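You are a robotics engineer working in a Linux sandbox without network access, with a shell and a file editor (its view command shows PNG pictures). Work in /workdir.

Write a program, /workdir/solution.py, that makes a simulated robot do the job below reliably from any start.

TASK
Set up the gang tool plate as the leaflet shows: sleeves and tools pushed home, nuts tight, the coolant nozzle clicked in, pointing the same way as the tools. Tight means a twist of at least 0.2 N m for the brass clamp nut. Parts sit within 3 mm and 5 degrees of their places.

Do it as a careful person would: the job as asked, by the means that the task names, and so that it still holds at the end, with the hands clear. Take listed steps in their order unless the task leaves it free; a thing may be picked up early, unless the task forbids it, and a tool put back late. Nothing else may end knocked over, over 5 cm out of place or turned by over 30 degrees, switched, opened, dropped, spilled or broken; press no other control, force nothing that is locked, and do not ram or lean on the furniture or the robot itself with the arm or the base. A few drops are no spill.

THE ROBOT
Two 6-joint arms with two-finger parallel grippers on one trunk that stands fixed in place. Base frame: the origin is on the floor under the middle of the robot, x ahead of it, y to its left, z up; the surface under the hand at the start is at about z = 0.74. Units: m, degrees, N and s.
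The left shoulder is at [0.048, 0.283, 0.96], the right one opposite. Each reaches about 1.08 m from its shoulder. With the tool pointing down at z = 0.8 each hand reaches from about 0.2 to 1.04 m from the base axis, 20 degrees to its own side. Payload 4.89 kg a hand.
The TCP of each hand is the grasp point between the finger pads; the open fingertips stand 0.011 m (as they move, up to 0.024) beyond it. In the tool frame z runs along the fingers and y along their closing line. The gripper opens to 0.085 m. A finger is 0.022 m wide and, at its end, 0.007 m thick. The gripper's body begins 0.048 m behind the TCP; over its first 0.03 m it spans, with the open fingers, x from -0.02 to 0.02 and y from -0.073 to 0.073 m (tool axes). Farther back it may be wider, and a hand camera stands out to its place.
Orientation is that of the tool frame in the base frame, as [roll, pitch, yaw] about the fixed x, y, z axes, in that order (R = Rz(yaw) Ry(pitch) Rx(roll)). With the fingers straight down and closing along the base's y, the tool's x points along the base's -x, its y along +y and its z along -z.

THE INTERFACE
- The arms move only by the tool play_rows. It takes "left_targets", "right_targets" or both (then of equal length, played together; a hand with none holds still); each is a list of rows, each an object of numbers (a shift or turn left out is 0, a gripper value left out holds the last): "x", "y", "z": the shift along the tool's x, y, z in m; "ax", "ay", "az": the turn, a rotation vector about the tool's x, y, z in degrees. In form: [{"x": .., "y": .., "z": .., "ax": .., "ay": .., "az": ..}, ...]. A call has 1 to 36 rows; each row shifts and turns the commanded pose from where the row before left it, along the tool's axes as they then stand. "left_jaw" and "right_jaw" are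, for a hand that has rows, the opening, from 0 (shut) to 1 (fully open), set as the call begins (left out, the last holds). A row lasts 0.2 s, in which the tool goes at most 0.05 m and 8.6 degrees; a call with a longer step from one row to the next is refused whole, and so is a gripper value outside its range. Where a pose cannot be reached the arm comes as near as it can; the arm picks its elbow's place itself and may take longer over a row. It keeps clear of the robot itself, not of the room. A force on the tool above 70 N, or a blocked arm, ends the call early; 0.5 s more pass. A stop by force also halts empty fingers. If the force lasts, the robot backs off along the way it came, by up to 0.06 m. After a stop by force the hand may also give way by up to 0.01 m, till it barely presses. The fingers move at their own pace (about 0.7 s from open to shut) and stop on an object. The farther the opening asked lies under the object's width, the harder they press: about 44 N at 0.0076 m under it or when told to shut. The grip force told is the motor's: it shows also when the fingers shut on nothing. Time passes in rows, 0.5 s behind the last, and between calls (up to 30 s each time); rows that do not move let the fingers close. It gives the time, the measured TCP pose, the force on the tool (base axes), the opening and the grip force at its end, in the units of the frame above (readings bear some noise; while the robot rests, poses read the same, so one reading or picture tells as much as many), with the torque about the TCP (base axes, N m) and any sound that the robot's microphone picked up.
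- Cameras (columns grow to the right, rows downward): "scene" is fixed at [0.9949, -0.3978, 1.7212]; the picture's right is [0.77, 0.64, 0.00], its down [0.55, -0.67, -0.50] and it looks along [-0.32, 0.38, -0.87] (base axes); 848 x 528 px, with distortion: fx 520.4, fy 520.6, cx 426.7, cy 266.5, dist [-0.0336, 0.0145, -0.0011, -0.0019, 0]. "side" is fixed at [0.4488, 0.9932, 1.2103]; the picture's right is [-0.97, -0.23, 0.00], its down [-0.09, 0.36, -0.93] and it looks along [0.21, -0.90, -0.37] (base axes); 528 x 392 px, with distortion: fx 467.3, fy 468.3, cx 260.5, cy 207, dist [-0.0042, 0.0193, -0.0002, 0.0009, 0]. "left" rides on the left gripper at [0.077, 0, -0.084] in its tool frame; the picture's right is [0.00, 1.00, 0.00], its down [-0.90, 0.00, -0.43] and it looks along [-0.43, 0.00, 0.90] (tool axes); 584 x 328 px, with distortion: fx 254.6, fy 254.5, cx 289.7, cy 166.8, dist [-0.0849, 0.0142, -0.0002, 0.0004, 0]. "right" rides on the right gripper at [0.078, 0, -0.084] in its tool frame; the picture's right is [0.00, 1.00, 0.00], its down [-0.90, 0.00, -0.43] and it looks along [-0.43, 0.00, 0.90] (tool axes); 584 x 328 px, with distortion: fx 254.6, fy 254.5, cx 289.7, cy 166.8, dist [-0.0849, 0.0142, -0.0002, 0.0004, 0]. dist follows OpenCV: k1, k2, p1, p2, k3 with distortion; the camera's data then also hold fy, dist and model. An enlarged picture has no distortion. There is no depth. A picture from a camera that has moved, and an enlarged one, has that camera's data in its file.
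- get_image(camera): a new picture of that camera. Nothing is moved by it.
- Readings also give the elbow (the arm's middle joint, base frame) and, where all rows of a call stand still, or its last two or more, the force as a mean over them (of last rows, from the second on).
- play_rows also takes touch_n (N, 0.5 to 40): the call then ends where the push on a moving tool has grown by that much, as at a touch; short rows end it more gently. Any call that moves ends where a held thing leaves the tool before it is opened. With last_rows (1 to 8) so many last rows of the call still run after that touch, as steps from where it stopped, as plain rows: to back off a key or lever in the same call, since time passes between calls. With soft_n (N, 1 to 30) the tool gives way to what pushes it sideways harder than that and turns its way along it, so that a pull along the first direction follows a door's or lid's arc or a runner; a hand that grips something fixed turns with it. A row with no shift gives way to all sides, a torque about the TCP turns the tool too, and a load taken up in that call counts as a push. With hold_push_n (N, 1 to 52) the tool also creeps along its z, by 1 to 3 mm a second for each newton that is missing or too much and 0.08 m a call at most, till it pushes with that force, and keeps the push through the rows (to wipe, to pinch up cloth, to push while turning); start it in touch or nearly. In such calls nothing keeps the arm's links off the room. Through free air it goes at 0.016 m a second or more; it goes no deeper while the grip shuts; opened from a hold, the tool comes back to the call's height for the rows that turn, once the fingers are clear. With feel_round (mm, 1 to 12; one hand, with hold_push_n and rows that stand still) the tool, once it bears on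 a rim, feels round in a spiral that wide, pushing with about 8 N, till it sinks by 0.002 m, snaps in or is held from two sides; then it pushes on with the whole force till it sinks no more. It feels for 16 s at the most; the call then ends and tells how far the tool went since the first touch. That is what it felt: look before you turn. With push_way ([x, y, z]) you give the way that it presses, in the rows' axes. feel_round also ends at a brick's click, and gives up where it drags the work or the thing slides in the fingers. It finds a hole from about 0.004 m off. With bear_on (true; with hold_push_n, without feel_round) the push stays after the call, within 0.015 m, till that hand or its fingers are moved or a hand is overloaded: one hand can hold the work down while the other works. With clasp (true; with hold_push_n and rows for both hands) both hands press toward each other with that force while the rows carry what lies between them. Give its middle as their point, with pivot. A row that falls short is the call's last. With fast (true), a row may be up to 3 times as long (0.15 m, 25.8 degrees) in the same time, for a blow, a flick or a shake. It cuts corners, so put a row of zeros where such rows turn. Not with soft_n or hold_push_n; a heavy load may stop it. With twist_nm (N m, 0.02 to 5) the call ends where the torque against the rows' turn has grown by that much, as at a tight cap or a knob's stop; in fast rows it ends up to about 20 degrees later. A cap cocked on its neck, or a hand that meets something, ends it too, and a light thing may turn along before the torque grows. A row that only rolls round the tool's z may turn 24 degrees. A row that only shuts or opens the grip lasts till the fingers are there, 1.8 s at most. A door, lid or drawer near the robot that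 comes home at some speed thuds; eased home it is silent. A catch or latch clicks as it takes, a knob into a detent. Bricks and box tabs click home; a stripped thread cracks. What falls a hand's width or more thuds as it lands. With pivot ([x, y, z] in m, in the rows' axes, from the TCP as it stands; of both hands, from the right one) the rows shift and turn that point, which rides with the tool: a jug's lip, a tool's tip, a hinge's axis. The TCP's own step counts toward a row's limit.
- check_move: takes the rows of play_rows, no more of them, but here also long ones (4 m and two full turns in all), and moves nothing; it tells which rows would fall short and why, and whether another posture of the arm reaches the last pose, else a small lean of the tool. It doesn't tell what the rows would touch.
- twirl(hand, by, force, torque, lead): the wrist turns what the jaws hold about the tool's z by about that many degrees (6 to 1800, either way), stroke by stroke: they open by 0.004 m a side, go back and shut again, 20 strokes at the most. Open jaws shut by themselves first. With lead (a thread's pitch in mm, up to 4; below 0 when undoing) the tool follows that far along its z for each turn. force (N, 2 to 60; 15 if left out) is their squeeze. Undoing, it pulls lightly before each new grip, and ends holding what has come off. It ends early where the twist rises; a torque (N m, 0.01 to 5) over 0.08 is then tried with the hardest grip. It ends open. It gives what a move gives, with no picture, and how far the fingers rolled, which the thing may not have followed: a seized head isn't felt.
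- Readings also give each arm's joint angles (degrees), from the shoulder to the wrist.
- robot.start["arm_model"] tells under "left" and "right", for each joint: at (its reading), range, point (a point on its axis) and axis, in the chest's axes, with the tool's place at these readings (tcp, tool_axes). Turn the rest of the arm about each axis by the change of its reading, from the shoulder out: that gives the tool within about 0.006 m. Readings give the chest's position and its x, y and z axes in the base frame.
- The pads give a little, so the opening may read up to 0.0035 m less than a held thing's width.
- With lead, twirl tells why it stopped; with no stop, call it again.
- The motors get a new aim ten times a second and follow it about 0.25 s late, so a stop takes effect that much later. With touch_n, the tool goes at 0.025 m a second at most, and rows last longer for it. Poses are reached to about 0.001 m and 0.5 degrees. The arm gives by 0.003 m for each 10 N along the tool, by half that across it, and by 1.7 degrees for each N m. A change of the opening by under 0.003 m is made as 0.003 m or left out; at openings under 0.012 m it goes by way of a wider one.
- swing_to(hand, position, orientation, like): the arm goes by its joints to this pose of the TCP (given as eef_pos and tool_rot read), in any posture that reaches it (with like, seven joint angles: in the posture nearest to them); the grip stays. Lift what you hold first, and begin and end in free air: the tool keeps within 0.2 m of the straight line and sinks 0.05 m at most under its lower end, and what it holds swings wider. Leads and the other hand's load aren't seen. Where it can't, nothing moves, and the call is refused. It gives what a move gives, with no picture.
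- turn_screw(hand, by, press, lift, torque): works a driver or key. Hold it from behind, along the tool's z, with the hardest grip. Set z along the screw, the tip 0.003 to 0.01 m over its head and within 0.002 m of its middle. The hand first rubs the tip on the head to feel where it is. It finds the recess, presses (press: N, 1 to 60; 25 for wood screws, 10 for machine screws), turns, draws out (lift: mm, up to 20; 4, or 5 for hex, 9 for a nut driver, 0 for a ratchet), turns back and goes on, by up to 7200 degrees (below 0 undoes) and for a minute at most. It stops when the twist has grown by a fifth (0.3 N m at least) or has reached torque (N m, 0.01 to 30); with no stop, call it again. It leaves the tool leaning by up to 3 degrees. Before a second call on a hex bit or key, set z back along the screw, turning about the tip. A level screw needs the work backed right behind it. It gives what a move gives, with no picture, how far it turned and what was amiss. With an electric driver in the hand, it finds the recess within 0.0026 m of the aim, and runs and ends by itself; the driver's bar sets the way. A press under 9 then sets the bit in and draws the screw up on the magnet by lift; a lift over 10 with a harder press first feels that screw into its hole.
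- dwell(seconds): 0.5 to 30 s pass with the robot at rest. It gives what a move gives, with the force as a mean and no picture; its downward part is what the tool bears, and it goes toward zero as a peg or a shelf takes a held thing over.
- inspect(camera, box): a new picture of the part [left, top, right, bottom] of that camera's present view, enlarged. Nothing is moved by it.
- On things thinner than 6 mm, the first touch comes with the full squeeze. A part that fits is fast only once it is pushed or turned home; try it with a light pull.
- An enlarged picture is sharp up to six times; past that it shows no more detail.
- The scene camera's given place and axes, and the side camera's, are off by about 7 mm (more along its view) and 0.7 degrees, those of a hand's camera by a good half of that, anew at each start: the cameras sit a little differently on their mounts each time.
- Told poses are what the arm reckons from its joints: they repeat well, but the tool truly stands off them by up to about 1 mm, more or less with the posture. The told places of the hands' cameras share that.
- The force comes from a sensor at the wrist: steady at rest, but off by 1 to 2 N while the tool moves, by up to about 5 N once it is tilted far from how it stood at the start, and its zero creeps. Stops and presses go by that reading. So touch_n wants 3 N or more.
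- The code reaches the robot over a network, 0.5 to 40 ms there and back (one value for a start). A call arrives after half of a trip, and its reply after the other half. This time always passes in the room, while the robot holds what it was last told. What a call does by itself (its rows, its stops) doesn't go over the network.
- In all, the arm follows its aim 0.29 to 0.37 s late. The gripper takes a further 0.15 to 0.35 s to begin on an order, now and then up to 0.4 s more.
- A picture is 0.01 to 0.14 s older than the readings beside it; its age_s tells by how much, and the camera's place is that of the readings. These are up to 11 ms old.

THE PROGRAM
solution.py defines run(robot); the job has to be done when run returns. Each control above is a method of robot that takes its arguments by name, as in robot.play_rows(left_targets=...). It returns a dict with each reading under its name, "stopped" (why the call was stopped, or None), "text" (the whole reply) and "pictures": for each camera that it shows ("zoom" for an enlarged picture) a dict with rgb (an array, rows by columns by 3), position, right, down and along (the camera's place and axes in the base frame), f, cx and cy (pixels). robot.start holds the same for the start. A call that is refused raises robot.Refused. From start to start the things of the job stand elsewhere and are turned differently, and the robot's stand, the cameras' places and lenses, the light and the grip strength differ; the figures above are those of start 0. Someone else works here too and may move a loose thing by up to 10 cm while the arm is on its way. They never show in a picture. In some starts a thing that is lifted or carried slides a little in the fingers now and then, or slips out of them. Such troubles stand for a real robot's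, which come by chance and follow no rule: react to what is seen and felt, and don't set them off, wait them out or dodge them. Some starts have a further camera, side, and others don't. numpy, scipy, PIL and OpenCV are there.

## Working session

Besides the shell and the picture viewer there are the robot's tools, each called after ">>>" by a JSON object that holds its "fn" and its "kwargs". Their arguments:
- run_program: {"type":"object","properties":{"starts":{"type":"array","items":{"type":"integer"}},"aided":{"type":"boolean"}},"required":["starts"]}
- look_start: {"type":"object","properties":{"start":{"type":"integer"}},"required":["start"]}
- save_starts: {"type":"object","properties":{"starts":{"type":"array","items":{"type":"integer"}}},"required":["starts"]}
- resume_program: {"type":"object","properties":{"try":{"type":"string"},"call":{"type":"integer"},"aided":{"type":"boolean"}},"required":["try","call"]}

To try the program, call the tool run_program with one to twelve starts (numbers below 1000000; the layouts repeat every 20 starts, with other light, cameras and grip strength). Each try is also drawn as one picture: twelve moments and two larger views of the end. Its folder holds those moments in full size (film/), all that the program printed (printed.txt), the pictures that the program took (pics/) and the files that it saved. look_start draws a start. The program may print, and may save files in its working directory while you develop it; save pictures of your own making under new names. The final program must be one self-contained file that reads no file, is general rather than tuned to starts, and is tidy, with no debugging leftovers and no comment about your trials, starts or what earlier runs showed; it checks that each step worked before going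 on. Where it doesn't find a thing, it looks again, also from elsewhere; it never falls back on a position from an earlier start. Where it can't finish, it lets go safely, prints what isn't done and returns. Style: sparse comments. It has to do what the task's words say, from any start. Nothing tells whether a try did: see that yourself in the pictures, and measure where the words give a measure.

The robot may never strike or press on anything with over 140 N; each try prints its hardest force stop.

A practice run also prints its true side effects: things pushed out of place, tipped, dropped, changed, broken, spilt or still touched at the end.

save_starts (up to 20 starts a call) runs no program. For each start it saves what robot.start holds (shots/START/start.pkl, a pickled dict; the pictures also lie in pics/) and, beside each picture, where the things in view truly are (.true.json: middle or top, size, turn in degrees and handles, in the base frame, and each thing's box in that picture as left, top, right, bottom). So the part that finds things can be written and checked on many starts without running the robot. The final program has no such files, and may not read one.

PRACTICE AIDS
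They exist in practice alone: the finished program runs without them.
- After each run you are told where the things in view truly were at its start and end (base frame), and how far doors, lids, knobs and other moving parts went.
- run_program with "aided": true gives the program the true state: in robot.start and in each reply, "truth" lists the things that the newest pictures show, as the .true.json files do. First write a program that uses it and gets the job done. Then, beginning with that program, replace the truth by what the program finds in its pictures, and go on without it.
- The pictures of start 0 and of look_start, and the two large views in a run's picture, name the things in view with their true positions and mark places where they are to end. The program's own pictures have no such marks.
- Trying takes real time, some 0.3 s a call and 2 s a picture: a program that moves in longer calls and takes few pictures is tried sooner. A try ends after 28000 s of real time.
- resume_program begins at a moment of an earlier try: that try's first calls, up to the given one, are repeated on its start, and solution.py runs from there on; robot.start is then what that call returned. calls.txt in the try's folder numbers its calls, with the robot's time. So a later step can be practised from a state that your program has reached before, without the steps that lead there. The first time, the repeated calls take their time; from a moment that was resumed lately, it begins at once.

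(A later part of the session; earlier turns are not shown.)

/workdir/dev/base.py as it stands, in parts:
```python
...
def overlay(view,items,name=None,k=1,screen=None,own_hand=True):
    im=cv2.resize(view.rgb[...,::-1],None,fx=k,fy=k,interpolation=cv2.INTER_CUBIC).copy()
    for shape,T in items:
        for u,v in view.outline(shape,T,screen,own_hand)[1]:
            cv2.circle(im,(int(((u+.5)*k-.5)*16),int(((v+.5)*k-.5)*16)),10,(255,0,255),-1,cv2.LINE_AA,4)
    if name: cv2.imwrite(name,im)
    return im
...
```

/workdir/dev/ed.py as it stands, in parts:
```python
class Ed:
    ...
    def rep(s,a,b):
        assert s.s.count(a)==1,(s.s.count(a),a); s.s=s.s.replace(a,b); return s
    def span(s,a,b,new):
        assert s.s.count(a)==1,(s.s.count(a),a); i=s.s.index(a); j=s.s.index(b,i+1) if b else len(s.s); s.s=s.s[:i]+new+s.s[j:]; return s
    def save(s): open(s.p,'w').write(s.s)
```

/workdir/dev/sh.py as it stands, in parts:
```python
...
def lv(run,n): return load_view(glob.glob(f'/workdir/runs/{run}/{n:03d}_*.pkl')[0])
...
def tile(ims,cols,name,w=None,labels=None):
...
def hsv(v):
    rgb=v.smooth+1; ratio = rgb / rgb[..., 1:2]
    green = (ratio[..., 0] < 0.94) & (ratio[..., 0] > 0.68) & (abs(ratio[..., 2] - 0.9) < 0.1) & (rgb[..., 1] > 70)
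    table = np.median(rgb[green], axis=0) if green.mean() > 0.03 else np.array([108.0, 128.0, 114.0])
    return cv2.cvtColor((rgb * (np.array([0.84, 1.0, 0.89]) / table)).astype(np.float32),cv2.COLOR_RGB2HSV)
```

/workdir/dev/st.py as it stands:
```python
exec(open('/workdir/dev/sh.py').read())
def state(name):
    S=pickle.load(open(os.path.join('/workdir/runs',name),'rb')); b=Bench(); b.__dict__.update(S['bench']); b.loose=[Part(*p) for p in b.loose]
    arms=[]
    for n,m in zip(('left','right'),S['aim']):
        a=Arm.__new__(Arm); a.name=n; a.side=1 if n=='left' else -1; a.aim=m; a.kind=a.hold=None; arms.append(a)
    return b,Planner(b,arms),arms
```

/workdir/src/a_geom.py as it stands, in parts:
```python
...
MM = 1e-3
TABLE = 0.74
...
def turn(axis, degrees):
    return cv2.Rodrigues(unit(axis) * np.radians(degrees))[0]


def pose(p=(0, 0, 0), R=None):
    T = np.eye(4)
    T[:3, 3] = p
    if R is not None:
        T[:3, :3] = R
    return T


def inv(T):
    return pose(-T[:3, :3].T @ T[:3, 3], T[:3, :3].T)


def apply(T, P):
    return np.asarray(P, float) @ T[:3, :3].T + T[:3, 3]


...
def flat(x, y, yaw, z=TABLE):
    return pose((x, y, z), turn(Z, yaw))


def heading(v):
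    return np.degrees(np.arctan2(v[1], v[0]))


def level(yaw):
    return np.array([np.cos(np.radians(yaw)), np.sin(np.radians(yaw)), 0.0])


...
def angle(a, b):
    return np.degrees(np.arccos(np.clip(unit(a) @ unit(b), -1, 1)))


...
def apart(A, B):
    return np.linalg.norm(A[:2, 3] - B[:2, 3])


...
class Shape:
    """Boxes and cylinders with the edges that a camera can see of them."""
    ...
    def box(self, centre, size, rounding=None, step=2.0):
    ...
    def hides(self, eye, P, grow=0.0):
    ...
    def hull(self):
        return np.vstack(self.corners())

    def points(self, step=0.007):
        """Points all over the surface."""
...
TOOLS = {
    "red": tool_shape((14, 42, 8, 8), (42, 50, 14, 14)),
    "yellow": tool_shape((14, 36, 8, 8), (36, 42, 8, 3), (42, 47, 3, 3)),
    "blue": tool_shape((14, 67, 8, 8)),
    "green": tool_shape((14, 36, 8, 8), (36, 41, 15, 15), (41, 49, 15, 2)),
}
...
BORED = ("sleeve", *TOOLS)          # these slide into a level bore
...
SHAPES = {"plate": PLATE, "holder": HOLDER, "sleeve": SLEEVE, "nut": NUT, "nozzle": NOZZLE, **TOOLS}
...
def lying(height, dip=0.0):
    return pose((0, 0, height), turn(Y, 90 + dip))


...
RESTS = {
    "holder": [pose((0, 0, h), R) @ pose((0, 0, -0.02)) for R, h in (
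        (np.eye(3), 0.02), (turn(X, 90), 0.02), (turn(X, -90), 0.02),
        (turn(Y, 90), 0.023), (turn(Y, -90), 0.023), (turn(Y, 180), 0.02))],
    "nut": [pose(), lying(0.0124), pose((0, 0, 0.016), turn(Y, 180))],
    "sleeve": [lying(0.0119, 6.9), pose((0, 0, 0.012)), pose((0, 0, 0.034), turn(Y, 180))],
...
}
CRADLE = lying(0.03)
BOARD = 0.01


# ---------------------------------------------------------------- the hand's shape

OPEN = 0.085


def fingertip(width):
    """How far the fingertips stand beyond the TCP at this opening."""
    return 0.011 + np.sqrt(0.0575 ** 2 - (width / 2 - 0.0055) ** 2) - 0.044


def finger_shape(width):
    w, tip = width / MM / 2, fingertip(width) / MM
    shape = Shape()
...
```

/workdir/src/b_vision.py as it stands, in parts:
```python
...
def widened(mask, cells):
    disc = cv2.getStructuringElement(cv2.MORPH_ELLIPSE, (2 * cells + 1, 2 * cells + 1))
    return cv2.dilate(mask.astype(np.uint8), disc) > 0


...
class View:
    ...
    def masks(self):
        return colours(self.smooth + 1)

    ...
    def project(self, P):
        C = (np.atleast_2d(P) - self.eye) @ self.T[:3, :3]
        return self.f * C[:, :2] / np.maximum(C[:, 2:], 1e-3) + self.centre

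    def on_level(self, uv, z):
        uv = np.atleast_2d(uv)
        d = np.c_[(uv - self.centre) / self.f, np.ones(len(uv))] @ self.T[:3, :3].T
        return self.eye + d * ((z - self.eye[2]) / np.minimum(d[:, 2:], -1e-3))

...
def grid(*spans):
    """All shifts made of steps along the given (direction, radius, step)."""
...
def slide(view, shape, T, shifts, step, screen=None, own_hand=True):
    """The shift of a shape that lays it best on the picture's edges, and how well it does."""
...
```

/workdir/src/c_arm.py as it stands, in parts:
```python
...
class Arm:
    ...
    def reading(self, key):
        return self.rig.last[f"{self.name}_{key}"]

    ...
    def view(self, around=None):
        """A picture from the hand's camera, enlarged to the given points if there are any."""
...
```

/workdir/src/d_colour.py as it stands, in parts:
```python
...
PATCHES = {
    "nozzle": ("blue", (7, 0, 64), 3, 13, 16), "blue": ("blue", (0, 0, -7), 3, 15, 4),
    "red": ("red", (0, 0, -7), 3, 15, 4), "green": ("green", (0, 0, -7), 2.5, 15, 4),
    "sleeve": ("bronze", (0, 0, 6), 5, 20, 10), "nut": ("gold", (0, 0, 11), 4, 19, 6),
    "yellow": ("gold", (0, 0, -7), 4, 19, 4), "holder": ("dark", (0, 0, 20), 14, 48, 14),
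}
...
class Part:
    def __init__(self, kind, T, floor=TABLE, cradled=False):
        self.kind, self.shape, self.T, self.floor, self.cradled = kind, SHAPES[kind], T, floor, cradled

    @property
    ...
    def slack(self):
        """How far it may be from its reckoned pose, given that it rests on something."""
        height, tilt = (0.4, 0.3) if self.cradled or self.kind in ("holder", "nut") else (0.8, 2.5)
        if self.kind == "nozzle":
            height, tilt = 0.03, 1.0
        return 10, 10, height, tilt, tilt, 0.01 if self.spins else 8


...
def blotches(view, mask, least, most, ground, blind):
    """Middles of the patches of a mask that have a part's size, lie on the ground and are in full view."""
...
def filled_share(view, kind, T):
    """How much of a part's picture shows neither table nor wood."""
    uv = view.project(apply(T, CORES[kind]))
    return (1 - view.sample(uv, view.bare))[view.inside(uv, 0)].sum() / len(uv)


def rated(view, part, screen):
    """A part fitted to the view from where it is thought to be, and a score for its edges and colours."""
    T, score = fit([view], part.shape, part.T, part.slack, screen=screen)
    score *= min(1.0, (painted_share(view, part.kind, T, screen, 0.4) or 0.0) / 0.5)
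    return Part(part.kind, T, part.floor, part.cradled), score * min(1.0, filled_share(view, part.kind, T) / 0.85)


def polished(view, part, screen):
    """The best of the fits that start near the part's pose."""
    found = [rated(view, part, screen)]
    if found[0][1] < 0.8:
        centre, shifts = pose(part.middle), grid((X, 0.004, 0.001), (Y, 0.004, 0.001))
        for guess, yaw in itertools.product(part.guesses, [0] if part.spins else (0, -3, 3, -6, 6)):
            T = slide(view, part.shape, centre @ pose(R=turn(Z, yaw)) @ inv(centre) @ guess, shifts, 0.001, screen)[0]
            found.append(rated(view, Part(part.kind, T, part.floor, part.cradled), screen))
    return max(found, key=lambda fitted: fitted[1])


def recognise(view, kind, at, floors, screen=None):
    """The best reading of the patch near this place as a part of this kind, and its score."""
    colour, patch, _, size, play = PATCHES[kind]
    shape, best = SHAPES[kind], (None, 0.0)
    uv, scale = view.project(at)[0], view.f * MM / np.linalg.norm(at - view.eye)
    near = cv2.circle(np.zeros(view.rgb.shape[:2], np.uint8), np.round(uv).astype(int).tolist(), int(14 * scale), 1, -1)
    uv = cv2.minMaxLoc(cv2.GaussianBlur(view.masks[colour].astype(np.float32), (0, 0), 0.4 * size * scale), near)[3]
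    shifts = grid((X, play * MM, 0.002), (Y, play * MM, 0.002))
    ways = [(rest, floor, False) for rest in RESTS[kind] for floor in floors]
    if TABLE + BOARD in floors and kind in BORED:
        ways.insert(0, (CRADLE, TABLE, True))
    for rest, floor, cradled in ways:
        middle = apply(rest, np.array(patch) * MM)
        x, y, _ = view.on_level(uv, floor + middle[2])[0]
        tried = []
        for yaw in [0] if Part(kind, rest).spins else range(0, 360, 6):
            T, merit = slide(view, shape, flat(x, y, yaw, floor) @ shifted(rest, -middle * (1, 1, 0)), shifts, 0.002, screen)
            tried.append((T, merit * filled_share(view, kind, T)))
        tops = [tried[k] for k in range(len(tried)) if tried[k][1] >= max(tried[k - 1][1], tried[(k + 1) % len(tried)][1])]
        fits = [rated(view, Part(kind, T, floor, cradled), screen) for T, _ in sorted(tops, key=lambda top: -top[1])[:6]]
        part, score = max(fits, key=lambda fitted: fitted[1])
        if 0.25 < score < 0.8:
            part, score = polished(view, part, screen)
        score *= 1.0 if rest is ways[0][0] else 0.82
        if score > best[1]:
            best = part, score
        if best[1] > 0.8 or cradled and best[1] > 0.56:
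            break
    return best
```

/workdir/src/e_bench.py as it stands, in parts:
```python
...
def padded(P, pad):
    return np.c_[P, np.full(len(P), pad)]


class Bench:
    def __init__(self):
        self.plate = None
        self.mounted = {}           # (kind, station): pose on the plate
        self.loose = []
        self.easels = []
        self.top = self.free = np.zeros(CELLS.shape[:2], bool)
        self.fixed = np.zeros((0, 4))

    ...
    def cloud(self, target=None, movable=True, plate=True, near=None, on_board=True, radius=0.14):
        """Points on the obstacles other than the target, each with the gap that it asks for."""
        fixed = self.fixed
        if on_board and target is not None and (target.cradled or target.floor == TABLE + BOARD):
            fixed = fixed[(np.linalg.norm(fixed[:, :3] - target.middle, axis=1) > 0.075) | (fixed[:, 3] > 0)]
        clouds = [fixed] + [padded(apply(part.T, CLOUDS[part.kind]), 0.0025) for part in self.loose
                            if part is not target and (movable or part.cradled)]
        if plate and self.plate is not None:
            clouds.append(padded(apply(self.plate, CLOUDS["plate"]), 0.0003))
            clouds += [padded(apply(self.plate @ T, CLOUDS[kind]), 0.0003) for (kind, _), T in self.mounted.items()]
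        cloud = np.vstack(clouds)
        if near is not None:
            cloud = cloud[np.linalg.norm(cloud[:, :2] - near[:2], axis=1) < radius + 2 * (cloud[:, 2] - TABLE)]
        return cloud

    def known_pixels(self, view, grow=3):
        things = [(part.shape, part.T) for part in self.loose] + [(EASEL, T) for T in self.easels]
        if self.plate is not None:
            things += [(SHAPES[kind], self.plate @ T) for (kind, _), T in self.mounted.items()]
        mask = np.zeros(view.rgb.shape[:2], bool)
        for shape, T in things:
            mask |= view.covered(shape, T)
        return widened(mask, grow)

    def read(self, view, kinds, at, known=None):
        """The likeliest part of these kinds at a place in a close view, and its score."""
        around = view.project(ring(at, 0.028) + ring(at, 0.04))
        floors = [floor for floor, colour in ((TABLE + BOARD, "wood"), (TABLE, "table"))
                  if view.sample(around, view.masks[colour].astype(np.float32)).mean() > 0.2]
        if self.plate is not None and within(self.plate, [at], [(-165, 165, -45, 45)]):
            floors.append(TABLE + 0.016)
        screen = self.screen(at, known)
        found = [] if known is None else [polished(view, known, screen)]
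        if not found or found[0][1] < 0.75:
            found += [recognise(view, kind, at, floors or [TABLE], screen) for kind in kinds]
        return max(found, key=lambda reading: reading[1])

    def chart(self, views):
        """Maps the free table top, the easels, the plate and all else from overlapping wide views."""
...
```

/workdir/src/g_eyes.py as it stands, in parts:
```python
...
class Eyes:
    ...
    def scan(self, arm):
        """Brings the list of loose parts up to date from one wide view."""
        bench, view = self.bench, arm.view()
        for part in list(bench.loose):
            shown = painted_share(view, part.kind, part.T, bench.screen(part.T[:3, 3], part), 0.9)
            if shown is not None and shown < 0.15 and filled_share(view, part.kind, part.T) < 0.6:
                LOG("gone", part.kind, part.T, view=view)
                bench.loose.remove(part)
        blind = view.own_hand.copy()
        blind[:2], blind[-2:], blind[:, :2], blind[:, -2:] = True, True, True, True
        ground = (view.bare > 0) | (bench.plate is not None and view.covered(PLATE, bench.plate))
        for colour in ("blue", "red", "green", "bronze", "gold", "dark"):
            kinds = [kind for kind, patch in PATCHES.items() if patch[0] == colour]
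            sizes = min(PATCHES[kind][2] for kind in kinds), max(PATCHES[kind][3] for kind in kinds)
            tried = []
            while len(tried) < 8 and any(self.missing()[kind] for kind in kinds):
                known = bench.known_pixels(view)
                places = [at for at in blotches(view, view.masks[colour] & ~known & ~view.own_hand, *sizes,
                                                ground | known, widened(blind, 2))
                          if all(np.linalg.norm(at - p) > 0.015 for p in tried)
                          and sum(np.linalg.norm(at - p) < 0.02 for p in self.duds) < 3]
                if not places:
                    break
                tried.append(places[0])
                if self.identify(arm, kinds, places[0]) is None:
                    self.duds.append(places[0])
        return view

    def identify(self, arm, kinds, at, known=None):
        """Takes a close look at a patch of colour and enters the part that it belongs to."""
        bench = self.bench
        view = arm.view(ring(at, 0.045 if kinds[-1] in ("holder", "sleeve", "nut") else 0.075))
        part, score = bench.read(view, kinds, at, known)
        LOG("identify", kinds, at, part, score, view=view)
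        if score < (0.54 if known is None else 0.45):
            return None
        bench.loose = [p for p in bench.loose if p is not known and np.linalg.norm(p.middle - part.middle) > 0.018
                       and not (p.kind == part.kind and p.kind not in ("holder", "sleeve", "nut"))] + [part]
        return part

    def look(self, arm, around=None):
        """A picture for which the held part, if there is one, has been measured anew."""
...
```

View /workdir/v/a.png

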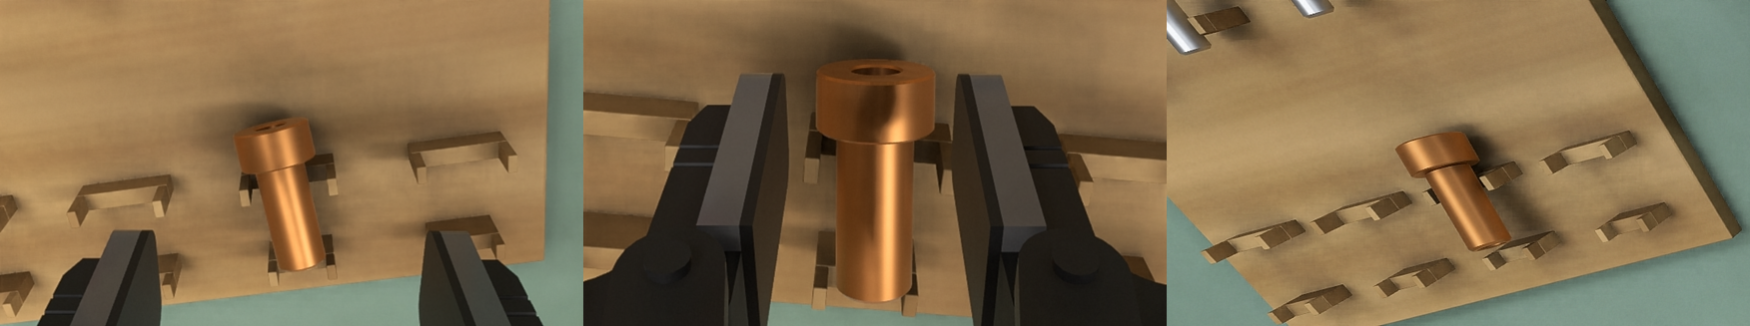

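```bash
cd /workdir && sed -n '/^class Shape/,/def hides/p' src/a_geom.py; cat > /tmp/t.py <<'E'
exec(open('/workdir/dev/st.py').read())
def posts(spec):
    s=Shape()
    for z,d in spec:
        s.box((z,0,10+(20-d/2)/2),(5,d+7,20-d/2),0.01)
        for k in (-1,1): s.box((z,k*(d/2+2),(30-d/2+27)/2),(5,3,d/2-3),0.01)
    return s
ims=[]
S=posts([(-6,24),(26,16)])
for n in (99,199):
    v=lv('025_start41',n); ims.append(overlay(v,[(S,flat(x,y,14.3)) for x,y in ((.8835,-.2701),(.8696,-.2158),(.8558,-.1615))]))
S=posts([(-24,8),(22,10)])
for n in (103,104):
    v=lv('025_start48',n); ims.append(overlay(v,[(S,flat(x,y,-10)) for x,y in ((.5965,-.212),(.616,-.1017))]))
tile(ims,2,'v/a.png',w=1500)
E
python /tmp/t.py
```

```text
class Shape:
    """Boxes and cylinders with the edges that a camera can see of them."""

    def __init__(self):
        self.edges = np.zeros((0, 13))      # point, tangent, two face normals, rounding
        self.sides = []                     # cylinder walls, outlined anew for each view
        self.solids = []                    # (frame, half sizes, is round)

    def edge(self, P, T, n1, n2, rounding):
        columns = [np.broadcast_to(v, np.shape(P)) for v in (np.asarray(P) * MM, T, n1, n2)]
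        self.edges = np.vstack([self.edges, np.hstack(columns + [np.full((len(P), 1), rounding * MM)])])
        return self

    def line(self, a, b, n1, n2, rounding=0.0, step=2.0):
        a, b = np.array(a, float), np.array(b, float)
        n = max(2, int(np.linalg.norm(b - a) / step))
        return self.edge(a + np.outer((np.arange(n) + 0.5) / n, b - a), unit(b - a), n1, n2, rounding)

    def rim(self, centre, normal, diameter, rounding=0.0, hole=False):
        R = swing(Z, normal)
        t = np.linspace(0, 2 * np.pi, 48 if hole else int(np.clip(2 * diameter, 12, 48)), endpoint=False)
        out = np.outer(np.cos(t), R[:, 0]) + np.outer(np.sin(t), R[:, 1])
        return self.edge(centre + out * diameter / 2, np.cross(R[:, 2], out), -out if hole else out,
                         R[:, 2], rounding)

    def box(self, centre, size, rounding=None, step=2.0):
        c, h, E = np.array(centre, float), np.array(size, float) / 2, np.eye(3)
        self.solids.append((pose(c * MM), h * MM, False))
        if rounding is not None:
            for i, a, b in itertools.product(range(3), (-1, 1), (-1, 1)):
                n1, n2 = a * E[(i + 1) % 3], b * E[(i + 2) % 3]
                mid, half = c + h * (n1 + n2), E[i] * (h[i] - 1.5)
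                self.line(mid - half, mid + half, n1, n2, rounding, step)
        return self

    def rod(self, a, b, diameter, rims=(None, None), end_diameter=None, outline=True):
        a, b = np.array(a, float), np.array(b, float)
        d2, length = end_diameter or diameter, np.linalg.norm(b - a)
        r = (diameter + d2) / 4
        self.solids.append((pose((a + b) / 2 * MM, swing(Z, b - a)), np.array([r, r, length / 2]) * MM, True))
        if outline:
            self.sides.append((a * MM, b * MM, diameter / 2 * MM, d2 / 2 * MM))
        for centre, normal, d, rounding in ((a, a - b, diameter, rims[0]), (b, b - a, d2, rims[1])):
            if rounding is not None:
                self.rim(centre, unit(normal), d, rounding)
        return self

    def add(self, other, T, edges=True):
        self.solids += [(T @ F, h, is_round) for F, h, is_round in other.solids]
        if edges:
            E = other.edges.copy()
            E[:, :12] = (E[:, :12].reshape(-1, 3) @ T[:3, :3].T).reshape(-1, 12)
            E[:, :3] += T[:3, 3]
            self.edges = np.vstack([self.edges, E])
            self.sides += [(apply(T, a), apply(T, b), r1, r2) for a, b, r1, r2 in other.sides]
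        return self

    def hides(self, eye, P, grow=0.0):
```

View /workdir/v/a.png

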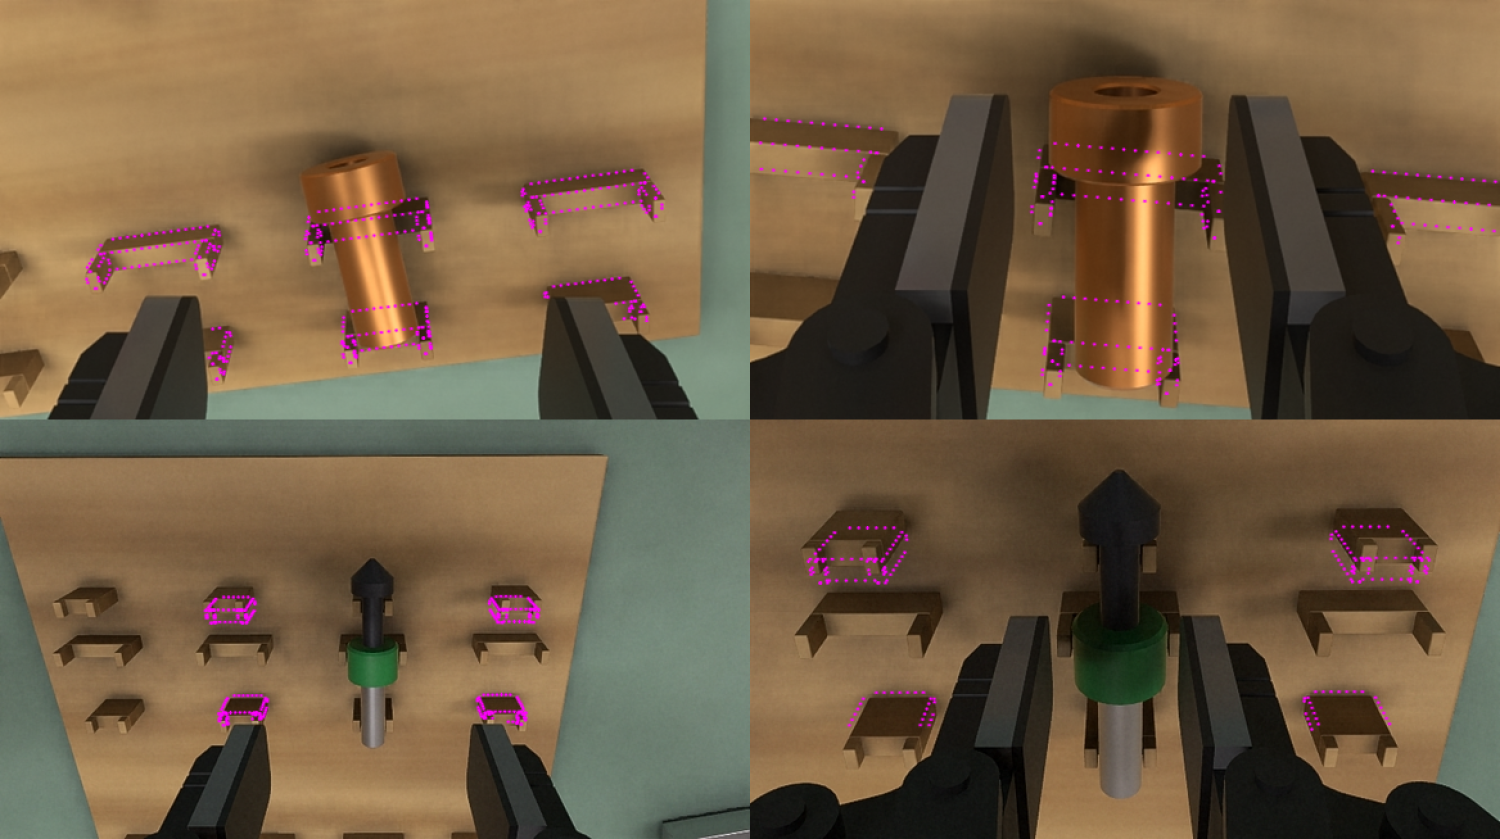

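```bash
cd /workdir && cp -r src /tmp/src_025 && cat dev/ed.py && cat > /tmp/e.py <<'E'
exec(open('/workdir/dev/ed.py').read())
e=Ed('a_geom.py')
e.rep('''CRADLE = lying(0.03)
BOARD = 0.01
''','''CRADLE = lying(0.03)
BOARD = 0.01


def cradle_cloud(*posts):
    """Points on the posts of a cradle, in the frame of the part that lies in it."""
    shape = Shape()
    for x, d in posts:
        shape.box((x, 0, 20 - d / 4), (6, d + 7, 20 - d / 2))
        for side in (-1, 1):
            shape.box((x, side * (d / 2 + 2), 30 - 0.3 * d), (6, 3, 0.4 * d))
    return apply(inv(CRADLE), shape.points(0.004))


POSTS = {"sleeve": cradle_cloud((-6, 24), (26, 16)), **dict.fromkeys(TOOLS, cradle_cloud((-29, 8), (-7, 20), (22.5, 10)))}
''')
e.save()
e=Ed('d_colour.py')
e.rep('''    def __init__(self, kind, T, floor=TABLE, cradled=False):
        self.kind, self.shape, self.T, self.floor, self.cradled = kind, SHAPES[kind], T, floor, cradled
''','''    """A loose part: at rest on a level floor, in its cradle, or askew against something."""

    def __init__(self, kind, T, floor=TABLE, cradled=False, askew=False):
        self.kind, self.shape, self.T, self.floor = kind, SHAPES[kind], T, floor
        self.cradled, self.askew = cradled, askew

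    def at(self, T):
        if self.askew and self.kind not in ("holder", "nozzle"):
            T = pose(T[:3, 3], turn(Z, heading(T[:3, 2])) @ turn(Y, angle(T[:3, 2], Z)))
        return Part(self.kind, T, self.floor, self.cradled, self.askew)
''')
e.rep('''        height, tilt = (0.4, 0.3) if''','''        if self.askew:
            return 10, 10, 10, 8, 8, 8
        height, tilt = (0.4, 0.3) if''')
e.rep('''    return Part(part.kind, T, part.floor, part.cradled), score *''','''    return part.at(T), score *''')
e.rep('''rated(view, Part(part.kind, T, part.floor, part.cradled), screen))''','''rated(view, part.at(T), screen))''')
e.span('def recognise(view','    shifts = grid((X, play * MM','''def patch_pixel(view, kind, at):
    colour, _, _, size, _ = PATCHES[kind]
    uv, scale = view.project(at)[0], view.f * MM / np.linalg.norm(at - view.eye)
    near = cv2.circle(np.zeros(view.rgb.shape[:2], np.uint8), np.round(uv).astype(int).tolist(), int(14 * scale), 1, -1)
    return cv2.minMaxLoc(cv2.GaussianBlur(view.masks[colour].astype(np.float32), (0, 0), 0.4 * size * scale), near)[3]


def recognise(view, kind, at, floors, screen):
    """The best reading of the patch near this place as a resting part of this kind, and its score."""
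    _, patch, _, _, play = PATCHES[kind]
    shape, best, uv = SHAPES[kind], (Part(kind, pose(at)), 0.0), patch_pixel(view, kind, at)
''')
e.s+='''

def recognise_askew(view, kind, at, floors, screen):
    """The best reading of the patch near this place as a part at any height and slant, and its score."""
    _, patch, _, _, play = PATCHES[kind]
    uv, slants = patch_pixel(view, kind, at), {}
    for rest, way, tilt in itertools.product(RESTS[kind][:3], (90, 270, 0, 180), (0, 14, 28, 42)):
        R = turn(level(way), tilt) @ rest[:3, :3]
        slants.setdefault(tuple(R[2].round(1)) if kind in ("holder", "nozzle") else round(angle(R[2], Z) / 12), R)
    shifts, tried = grid((view.T[:3, 0], play * MM + 0.002, 0.002), (view.T[:3, 1], play * MM + 0.002, 0.002)), []
    for R, yaw, height in itertools.product(slants.values(), range(0, 360, 6 if kind in TOOLS else 12), (0.02, 0.04, 0.065)):
        T = pose(view.on_level(uv, TABLE + height)[0], turn(Z, yaw) @ R) @ pose(np.array(patch) * -MM)
        T, merit = slide(view, SHAPES[kind], T, shifts, 0.002)
        tried.append((merit * filled_share(view, kind, T), Part(kind, T, askew=True)))
    for count in (24, 8, 3):
        tried = [rated(view, part, screen)[::-1] for _, part in sorted(tried, key=lambda found: -found[0])[:count]]
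    score, part = max(tried, key=lambda found: found[0])
    lowest = apply(part.T, part.shape.hull())[:, 2].min()
    part.floor = max((floor for floor in floors if floor < lowest + 0.004), default=TABLE)
    return part, score * (TABLE - 0.008 < lowest < TABLE + 0.065)
'''
e.save()
e=Ed('e_bench.py')
e.rep('''        self.easels = []
        self.top''','''        self.cradles = []           # the parts as they lay in them
        self.disturbed = False      # whether parts may have fallen or been knocked
        self.easels = []
        self.top''')
e.rep('''        fixed = self.fixed
        if on_board and target is not None and (target.cradled or target.floor == TABLE + BOARD):
            fixed = fixed[(np.linalg.norm(fixed[:, :3] - target.middle, axis=1) > 0.075) | (fixed[:, 3] > 0)]
''','''        fixed = self.fixed
        if on_board and target is not None:
            coarse = (np.linalg.norm(fixed[:, :3] - target.middle, axis=1) < 0.075) & (fixed[:, 3] == 0)
            if not target.cradled and target.floor != TABLE + BOARD:
                coarse &= (fixed[:, 2] > TABLE + 2 * BOARD) & any(apart(c.T, target.T) < 0.11 for c in self.cradles)
            posts = [padded(apply(c.T, POSTS[c.kind]), 0.0005) for c in self.cradles if not target.cradled]
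            fixed = np.vstack([fixed[~coarse]] + posts)
''')
e.rep('''    def known_pixels(self, view, grow=3):''','''    def known_pixels(self, view, grow=3, holders=True):''')
e.rep('''for (kind, _), T in self.mounted.items()]
        mask''','''for (kind, _), T in self.mounted.items() if holders or kind != "holder"]
        mask''')
e.rep('''        return max(found, key=lambda reading: reading[1])

''','''        part, score = max(found, key=lambda reading: reading[1])
        if not self.disturbed or (score > 0.5 and self.has_cradle(part) if part.cradled else score > 0.72):
            return part, score
        found = [(part, score) for part, score in found if not part.cradled or self.has_cradle(part)]
        found += [recognise_askew(view, kind, at, floors, screen) for kind in kinds]
        return max(found, key=lambda reading: reading[1] - 0.08 * reading[0].askew)

    def has_cradle(self, part):
        return any(c.kind == part.kind and apart(c.T, part.T) < 0.008 and angle(c.T[:3, 2], part.T[:3, 2]) < 12
                   for c in self.cradles)

''')
e.save()
e=Ed('g_eyes.py')
e.rep('''                places = [at for at in blotches(view, view.masks[colour] & ~known & ~view.own_hand, *sizes,''',
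'''                taken = bench.known_pixels(view, holders=False) if bench.disturbed and colour != "dark" else known
                places = [at for at in blotches(view, view.masks[colour] & ~taken & ~view.own_hand, *sizes,''')
e.rep('''"nut"))] + [part]
''','''"nut"))] + [part]
        if part.cradled and not bench.disturbed:
            bench.cradles = [c for c in bench.cradles if np.linalg.norm(c.middle - part.middle) > 0.03] + [part]
''')
e.save()
E
python /tmp/e.py && ./mk.sh && cat dev/base.py | head -30
```

```text
class Ed:
    def __init__(s,p): s.p='/workdir/src/'+p; s.s=open(s.p).read()
    def rep(s,a,b):
        assert s.s.count(a)==1,(s.s.count(a),a); s.s=s.s.replace(a,b); return s
    def span(s,a,b,new):
        assert s.s.count(a)==1,(s.s.count(a),a); i=s.s.index(a); j=s.s.index(b,i+1) if b else len(s.s); s.s=s.s[:i]+new+s.s[j:]; return s
    def save(s): open(s.p,'w').write(s.s)
2445 solution.py
import glob, pickle, os, sys
for _f in sorted(glob.glob('/workdir/src/[a-y]_*.py')): exec(compile(open(_f).read(),_f,'exec'))
sys.path.insert(0,'/workdir')
from mont import mont
def load_view(name):
    v=View.__new__(View); v.__dict__.update(pickle.load(open(name,'rb')))
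    if v.rgb.ndim<3: v.rgb=cv2.imdecode(v.rgb,1)
    v.smooth=smoothed(v.rgb)
    v.blurs={}; v.screen=Shape() if v.tool is None else Shape().add(finger_shape(v.width),v.tool)
    return v
def overlay(view,items,name=None,k=1,screen=None,own_hand=True):
    im=cv2.resize(view.rgb[...,::-1],None,fx=k,fy=k,interpolation=cv2.INTER_CUBIC).copy()
    for shape,T in items:
        for u,v in view.outline(shape,T,screen,own_hand)[1]:
            cv2.circle(im,(int(((u+.5)*k-.5)*16),int(((v+.5)*k-.5)*16)),10,(255,0,255),-1,cv2.LINE_AA,4)
    if name: cv2.imwrite(name,im)
    return im
def fmt(T): return str(np.round(T[:3,3]*1e3,1))+str(np.round(Rotation.from_matrix(T[:3,:3]).as_euler('xyz',degrees=True),1))
np.set_printoptions(suppress=True,linewidth=200)
LOG=lambda *a,**k:None
```

```bash
cd /workdir && cat > dev/ask.py <<'E'
exec(open('/workdir/dev/st.py').read())
import time
# ask.py RUN st:n,...  re-reads identify views with a disturbed bench
ims=[];lab=[]
for spec in sys.argv[2].split(','):
    st,n=map(int,spec.split(':')); run=f'{sys.argv[1]}_start{st}'; v=lv(run,n); a=v.extra['args']; sc=v.extra['scene']
    b=Bench(); b.plate=sc['plate']; b.mounted=sc['mounted']; b.disturbed=True
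    first=sorted(glob.glob(f'/workdir/runs/{run}/state_*.pkl'),key=lambda s:int(s.split('_')[-1][:-4]))[0]
    b.cradles=[p for p in state(first)[0].loose if p.cradled]
    kinds,at=(a[0],a[1]) if isinstance(a[0],list) else ([a[0]],v.extra['T'][:3,3])
    b.loose=[Part(k,T) for k,T in sc['loose'] if k not in kinds or np.linalg.norm(T[:3,3]-at)>0.03]
    t=time.time(); p,s=b.read(v,kinds,at)
    print(spec,p.kind,(p.middle*1e3).round(1),'yaw %.1f polar %.1f'%(heading(p.T[:3,2]),angle(p.T[:3,2],Z)),p.floor,'C'*p.cradled+'A'*p.askew,'%.2f'%s,'%.0fs'%(time.time()-t))
    ims.append(overlay(v,[(p.shape,p.T)])); lab.append(spec)
tile(ims,4,'v/a.png',labels=lab,w=1600)
E
export OMP_NUM_THREADS=1; grep -A4 -E "c(323|218|240) .*trouble" runs/025_start54/log.txt | grep identify | cut -c1-140;  grep -A12 -E "c357 .*trouble" runs/025_start57/log.txt | grep -E "identify|near" | cut -c1-140; python dev/ask.py 025 41:70,41:86,41:99,41:104,41:148,41:199,41:273,41:310
```

```text
059 c222 t349 identify ['sleeve'] [ 0.801 -0.176  0.755] sleeve[ 787.3 -175.1  774.1][-180.     0.1 -180. ]0.74 0.196
067 c269 t414 identify ['sleeve'] [ 0.776 -0.177  0.755] sleeve[ 772.  -173.   751.8][-179.7   85.9 -165.5]0.74 0.604
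102 c327 t497 identify ['sleeve'] [ 0.69  -0.382  0.755] sleeve[ 676.6 -379.6  769.9][-0.8 89.9 -7.5]C 0.699
089 c361 t570 identify ['red'] [ 0.549 -0.297  0.755] red[ 533.4 -300.4  770. ][  -0.2   90.  -169.1]C 0.442
092 c375 t590 identify ['red'] [ 0.544 -0.295  0.755] red[ 555.8 -279.6  770. ][ 0.1 90.   9.6]C 0.627
094 c381 t598 identify ['red'] [ 0.549 -0.296  0.755] red[ 540.1 -296.3  749.8][178.6  89.9  13.6]0.74 0.51
095 c384 t601 identify ['red'] [ 0.548 -0.298  0.755] red[ 552.9 -292.7  749.8][-179.7   88.8 -160. ]0.74 0.541
108 c394 t618 identify ['red'] [ 0.546 -0.295  0.75 ] red[ 543.5 -297.3  750.1][178.6  88.7  11. ]0.74 0.592
41:70 sleeve [ 853.3 -222.9  753.6] yaw -106.9 polar 29.7 0.74 A 0.40 4s
41:86 sleeve [ 859.2 -221.7  763.6] yaw 12.0 polar 82.6 0.75 A 0.80 4s
41:99 sleeve [ 832.8 -220.9  806.2] yaw -167.2 polar 28.9 0.75 A 0.37 4s
41:104 sleeve [ 852.6 -227.5  765. ] yaw -123.6 polar 41.9 0.74 A 0.44 4s
41:148 sleeve [ 849.5 -223.1  767.3] yaw -167.2 polar 16.4 0.75 A 0.32 4s
41:199 sleeve [ 866.1 -224.   764.8] yaw -167.9 polar 82.8 0.75 A 0.45 4s
41:273 sleeve [ 830.3 -221.9  800.4] yaw -169.0 polar 29.8 0.75 A 0.34 4s
41:310 sleeve [ 859.  -221.2  764.3] yaw 12.2 polar 82.3 0.75 A 0.80 3s
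```

```bash
cd /workdir && cat > /tmp/t.py <<'E'
exec(open('/workdir/dev/st.py').read())
ims=[];lab=[]
for st,n in ((41,70),(41,99),(41,104),(41,199),(54,59),(54,67),(54,102),(57,89),(57,92),(57,94),(57,95),(57,108)):
    v=lv(f'025_start{st}',n); im=v.rgb[...,::-1].copy(); m=v.masks['red' if st==57 else 'bronze'].astype(np.uint8)
    cv2.drawContours(im,cv2.findContours(m,cv2.RETR_LIST,cv2.CHAIN_APPROX_NONE)[0],-1,(255,255,0),1); ims.append(im); lab.append(f'{st}:{n}')
tile(ims,4,'v/a.png',w=1600,labels=lab)
E
python /tmp/t.py; sed -n '/def masks/,/def project/p' src/b_vision.py; sed -n '/    def hides/,/def visible/p' src/a_geom.py | head -8
```

```text
    def masks(self):
        return colours(self.smooth + 1)

    def bare(self):
        return (self.masks["table"] | self.masks["wood"]).astype(np.float32)

    def blurred(self, sigma):
        sigma = round(2 * sigma) / 2
        if sigma not in self.blurs:
            self.blurs[sigma] = cv2.GaussianBlur(self.smooth, (0, 0), sigma)
        return self.blurs[sigma]

    def project(self, P):
    def hides(self, eye, P, grow=0.0):
        hidden = np.zeros(len(P), bool)
        for F, half, is_round in self.solids:
            o, d = (eye - F[:3, 3]) @ F[:3, :3], (P - eye) @ F[:3, :3] + 1e-12
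            h = half + grow
            t1, t2 = (-h - o) / d, (h - o) / d
            near, far = np.minimum(t1, t2).max(1), np.maximum(t1, t2).min(1)
            if is_round:
```

View /workdir/v/a.png

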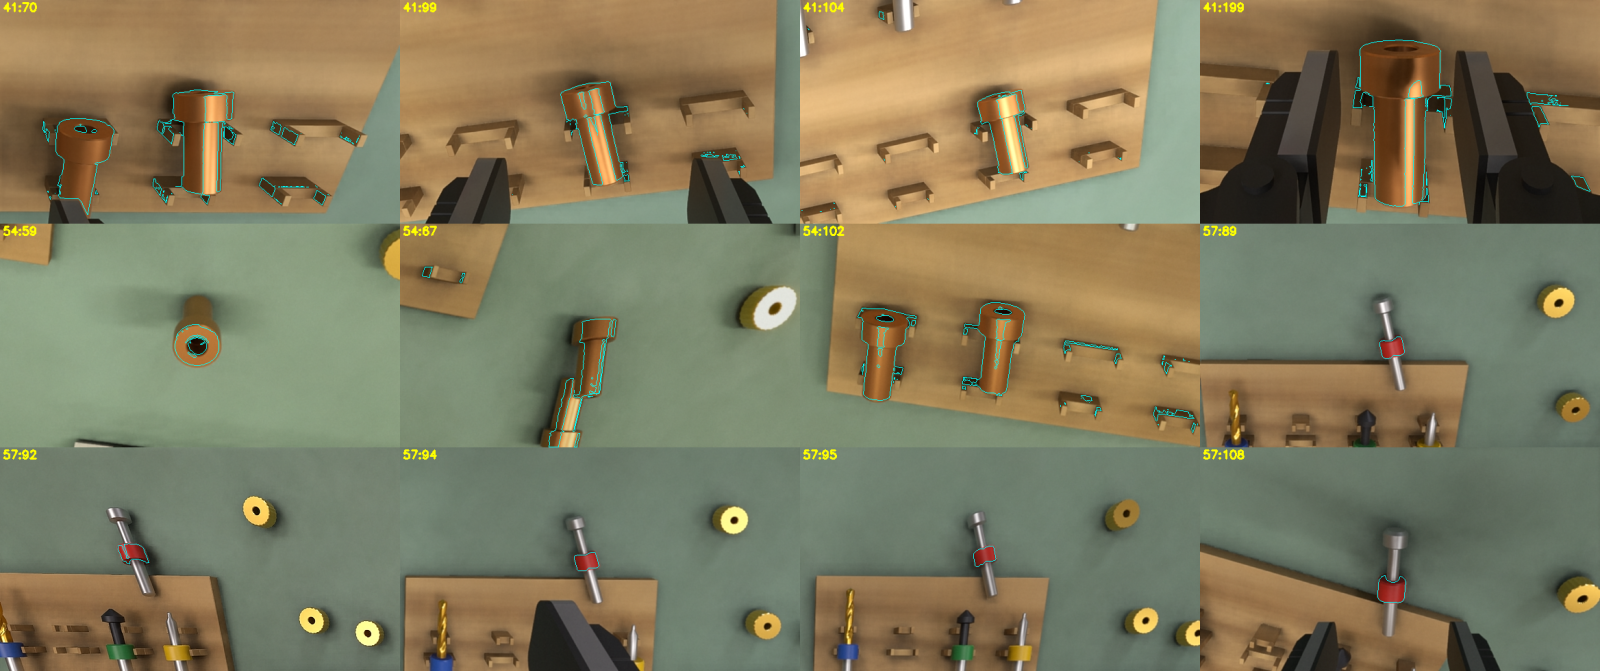

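```bash
cd /workdir && sed -n '/^def colours/,/^class View/p' src/b_vision.py; cat > /tmp/t.py <<'E'
exec(open('/workdir/dev/st.py').read())
v=lv('025_start54',59); H=hsv(v); k=v.size[0]/400
for x,y in ((197,85),(192,92),(185,105),(197,102),(210,108),(182,122),(197,137)): print(H[int(y*k),int(x*k)].round(2),[c for c,m in v.masks.items() if m[int(y*k),int(x*k)]])
E
python /tmp/t.py
```

```text
def colours(rgb):
    """Masks of the colours that matter, with the light's cast taken out by way of the table top."""
    table = table_colour(rgb)
    hue, saturation, value = cv2.split(cv2.cvtColor((rgb * (np.array([0.84, 1.0, 0.89]) / table)).astype(np.float32),
                                                    cv2.COLOR_RGB2HSV))

    def tint(low, high, least, most=1.1, dimmest=0.3):
        return ((hue - low) % 360 < (high - low) % 360) & (saturation > least) & (saturation < most) & (value > dimmest)

    masks = {"table": tint(105, 180, 0.075, 0.32, 0.5), "gold": tint(35, 66, 0.58), "bronze": tint(12, 35, 0.62),
             "wood": tint(24, 48, 0.25, 0.6), "red": tint(335, 10, 0.55, dimmest=0.25),
             "blue": tint(200, 250, 0.5, dimmest=0.25), "green": tint(105, 175, 0.38, dimmest=0.35)}
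    glare = tint(42, 78, 0.12, dimmest=1.65)
    masks["gold"] |= glare
    masks["wood"] &= ~glare
    masks["dark"] = (value < 0.78) & (saturation < 0.42) & ~tint(105, 180, 0.075, 0.32, 0.36) & ~masks["wood"]
    masks["pale"] = (value >= 0.62) & (saturation < 0.25) & ~masks["table"]
    return masks


class View:
[40.92  0.55  0.58] ['wood']
[39.41  0.54  0.6 ] ['wood']
[29.78  0.65  0.92] ['bronze']
[30.8   0.64  0.87] ['bronze']
[29.52  0.64  1.13] ['bronze']
[29.73  0.65  1.11] ['bronze']
[29.68  0.65  1.07] ['bronze']
```

```bash
cd /workdir && cat > /tmp/e.py <<'E'
exec(open('/workdir/dev/ed.py').read())
e=Ed('b_vision.py')
e.rep('''    masks["dark"] =''','''    labels = cv2.connectedComponents(widened(masks["bronze"] | masks["wood"], 1).astype(np.uint8))[1]
    metal = np.bincount(labels.ravel(), masks["bronze"].ravel()) > 0.3 * np.bincount(labels.ravel())
    masks["bronze"] |= masks["wood"] & metal[labels]            # bronze that mirrors the table looks like wood
    masks["wood"] &= ~masks["bronze"]
    masks["dark"] =''')
e.save()
e=Ed('d_colour.py')
e.span('def recognise_askew','',
'''def recognise_askew(view, kind, at, floors, screen):
    """The best reading of the patch near this place as a part at any height and slant, and its score."""
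    colour, patch, _, _, play = PATCHES[kind]
    uv, scale = patch_pixel(view, kind, at), view.f * MM / np.linalg.norm(at - view.eye)
    labels = cv2.connectedComponents(widened(view.masks[colour], int(2 * scale)).astype(np.uint8))[1]
    pixels = np.argwhere((labels == labels[uv[::-1]]) & view.masks[colour])[:, ::-1]
    pixels = np.vstack([uv, pixels[np.linalg.norm(pixels - uv, axis=1) < 50 * scale]])
    behind = view.on_level(pixels[::len(pixels) // 80 + 1], TABLE - 0.05)

    def covering(T):
        return SHAPES[kind].hides(apply(inv(T), view.eye), apply(inv(T), behind), 0.002).mean()

    slants, tried = {}, []
    for rest, way, tilt in itertools.product(RESTS[kind][:3], (90, 270, 0, 180), (0, 14, 28, 42)):
        R = turn(level(way), tilt) @ rest[:3, :3]
        slants.setdefault(tuple(R[2].round(1)) if kind in ("holder", "nozzle") else round(angle(R[2], Z) / 12), R)
    shifts = grid((view.T[:3, 0], play * MM, 0.002), (view.T[:3, 1], play * MM, 0.002))
    for R, yaw, height in itertools.product(slants.values(), range(0, 360, 6 if kind in BORED else 12), (0.017, 0.035, 0.06)):
        T = pose(view.on_level(pixels.mean(0), TABLE + height)[0], turn(Z, yaw) @ R) @ pose(np.array(patch) * -MM)
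        T, merit = slide(view, SHAPES[kind], T, shifts, 0.002)
        tried.append((merit * filled_share(view, kind, T) * covering(T), Part(kind, T, askew=True)))
    for count in (40, 10, 3):
        fits = [rated(view, found[1], screen) for found in sorted(tried, key=lambda found: -found[0])[:count]]
        tried = [(score * covering(part.T), part, score) for part, score in fits]
    _, part, score = max(tried, key=lambda found: found[0])
    lowest = apply(part.T, part.shape.hull())[:, 2].min()
    part.floor = max((floor for floor in floors if floor < lowest + 0.004), default=TABLE)
    return part, score * (TABLE - 0.008 < lowest < TABLE + 0.065)
''')
e.save()
E
python /tmp/e.py; export OMP_NUM_THREADS=1;  python dev/ask.py 025 41:70,41:86,41:99,41:104,41:148,41:199,41:273,41:310,54:59,54:67,54:102,57:89,57:92,57:94,57:95,57:108
```

```text
41:70 sleeve [ 861.1 -218.7  765.1] yaw 20.0 polar 75.9 0.75 A 0.61 7s
41:86 sleeve [ 860.7 -220.4  764.9] yaw 20.4 polar 73.9 0.75 A 0.87 6s
41:99 sleeve [ 862.5 -218.6  763.8] yaw 18.1 polar 80.7 0.75 A 0.67 6s
41:104 sleeve [ 861.3 -216.8  762. ] yaw 12.6 polar 59.2 0.74 A 0.75 6s
41:148 sleeve [ 863.  -218.8  762.8] yaw 17.9 polar 80.7 0.75 A 0.56 6s
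41:199 sleeve [ 872.3 -218.4  755.1] yaw 15.3 polar 24.9 0.74 A 0.52 7s
41:273 sleeve [ 861.3 -218.7  766.1] yaw 20.0 polar 69.1 0.75 A 0.67 6s
41:310 sleeve [ 860.4 -220.   765.5] yaw 20.2 polar 74.1 0.75 A 0.87 6s
54:59 sleeve [ 787.  -175.2  769.2] yaw -22.2 polar 179.9 0.74 A 0.79 6s
54:67 sleeve [ 777.3 -174.   755.3] yaw -0.8 polar 69.5 0.74 A 0.86 6s
54:102 sleeve [ 684.5 -380.2  762.9] yaw -6.6 polar 90.3 0.75 A 0.83 6s
57:89 red [ 558.6 -291.8  736.8] yaw -163.3 polar 48.9 0.74 A 0.00 4s
57:92 red [ 542.  -288.7  762.1] yaw -39.4 polar 130.9 0.74 A 0.00 3s
57:94 red [ 556.1 -292.1  749.8] yaw -165.0 polar 90.1 0.74  0.51 4s
57:95 red [ 537.4 -298.3  750.2] yaw 19.7 polar 91.2 0.74  0.54 4s
57:108 red [ 541.9 -298.   749.3] yaw 15.1 polar 88.5 0.74  0.50 4s
```

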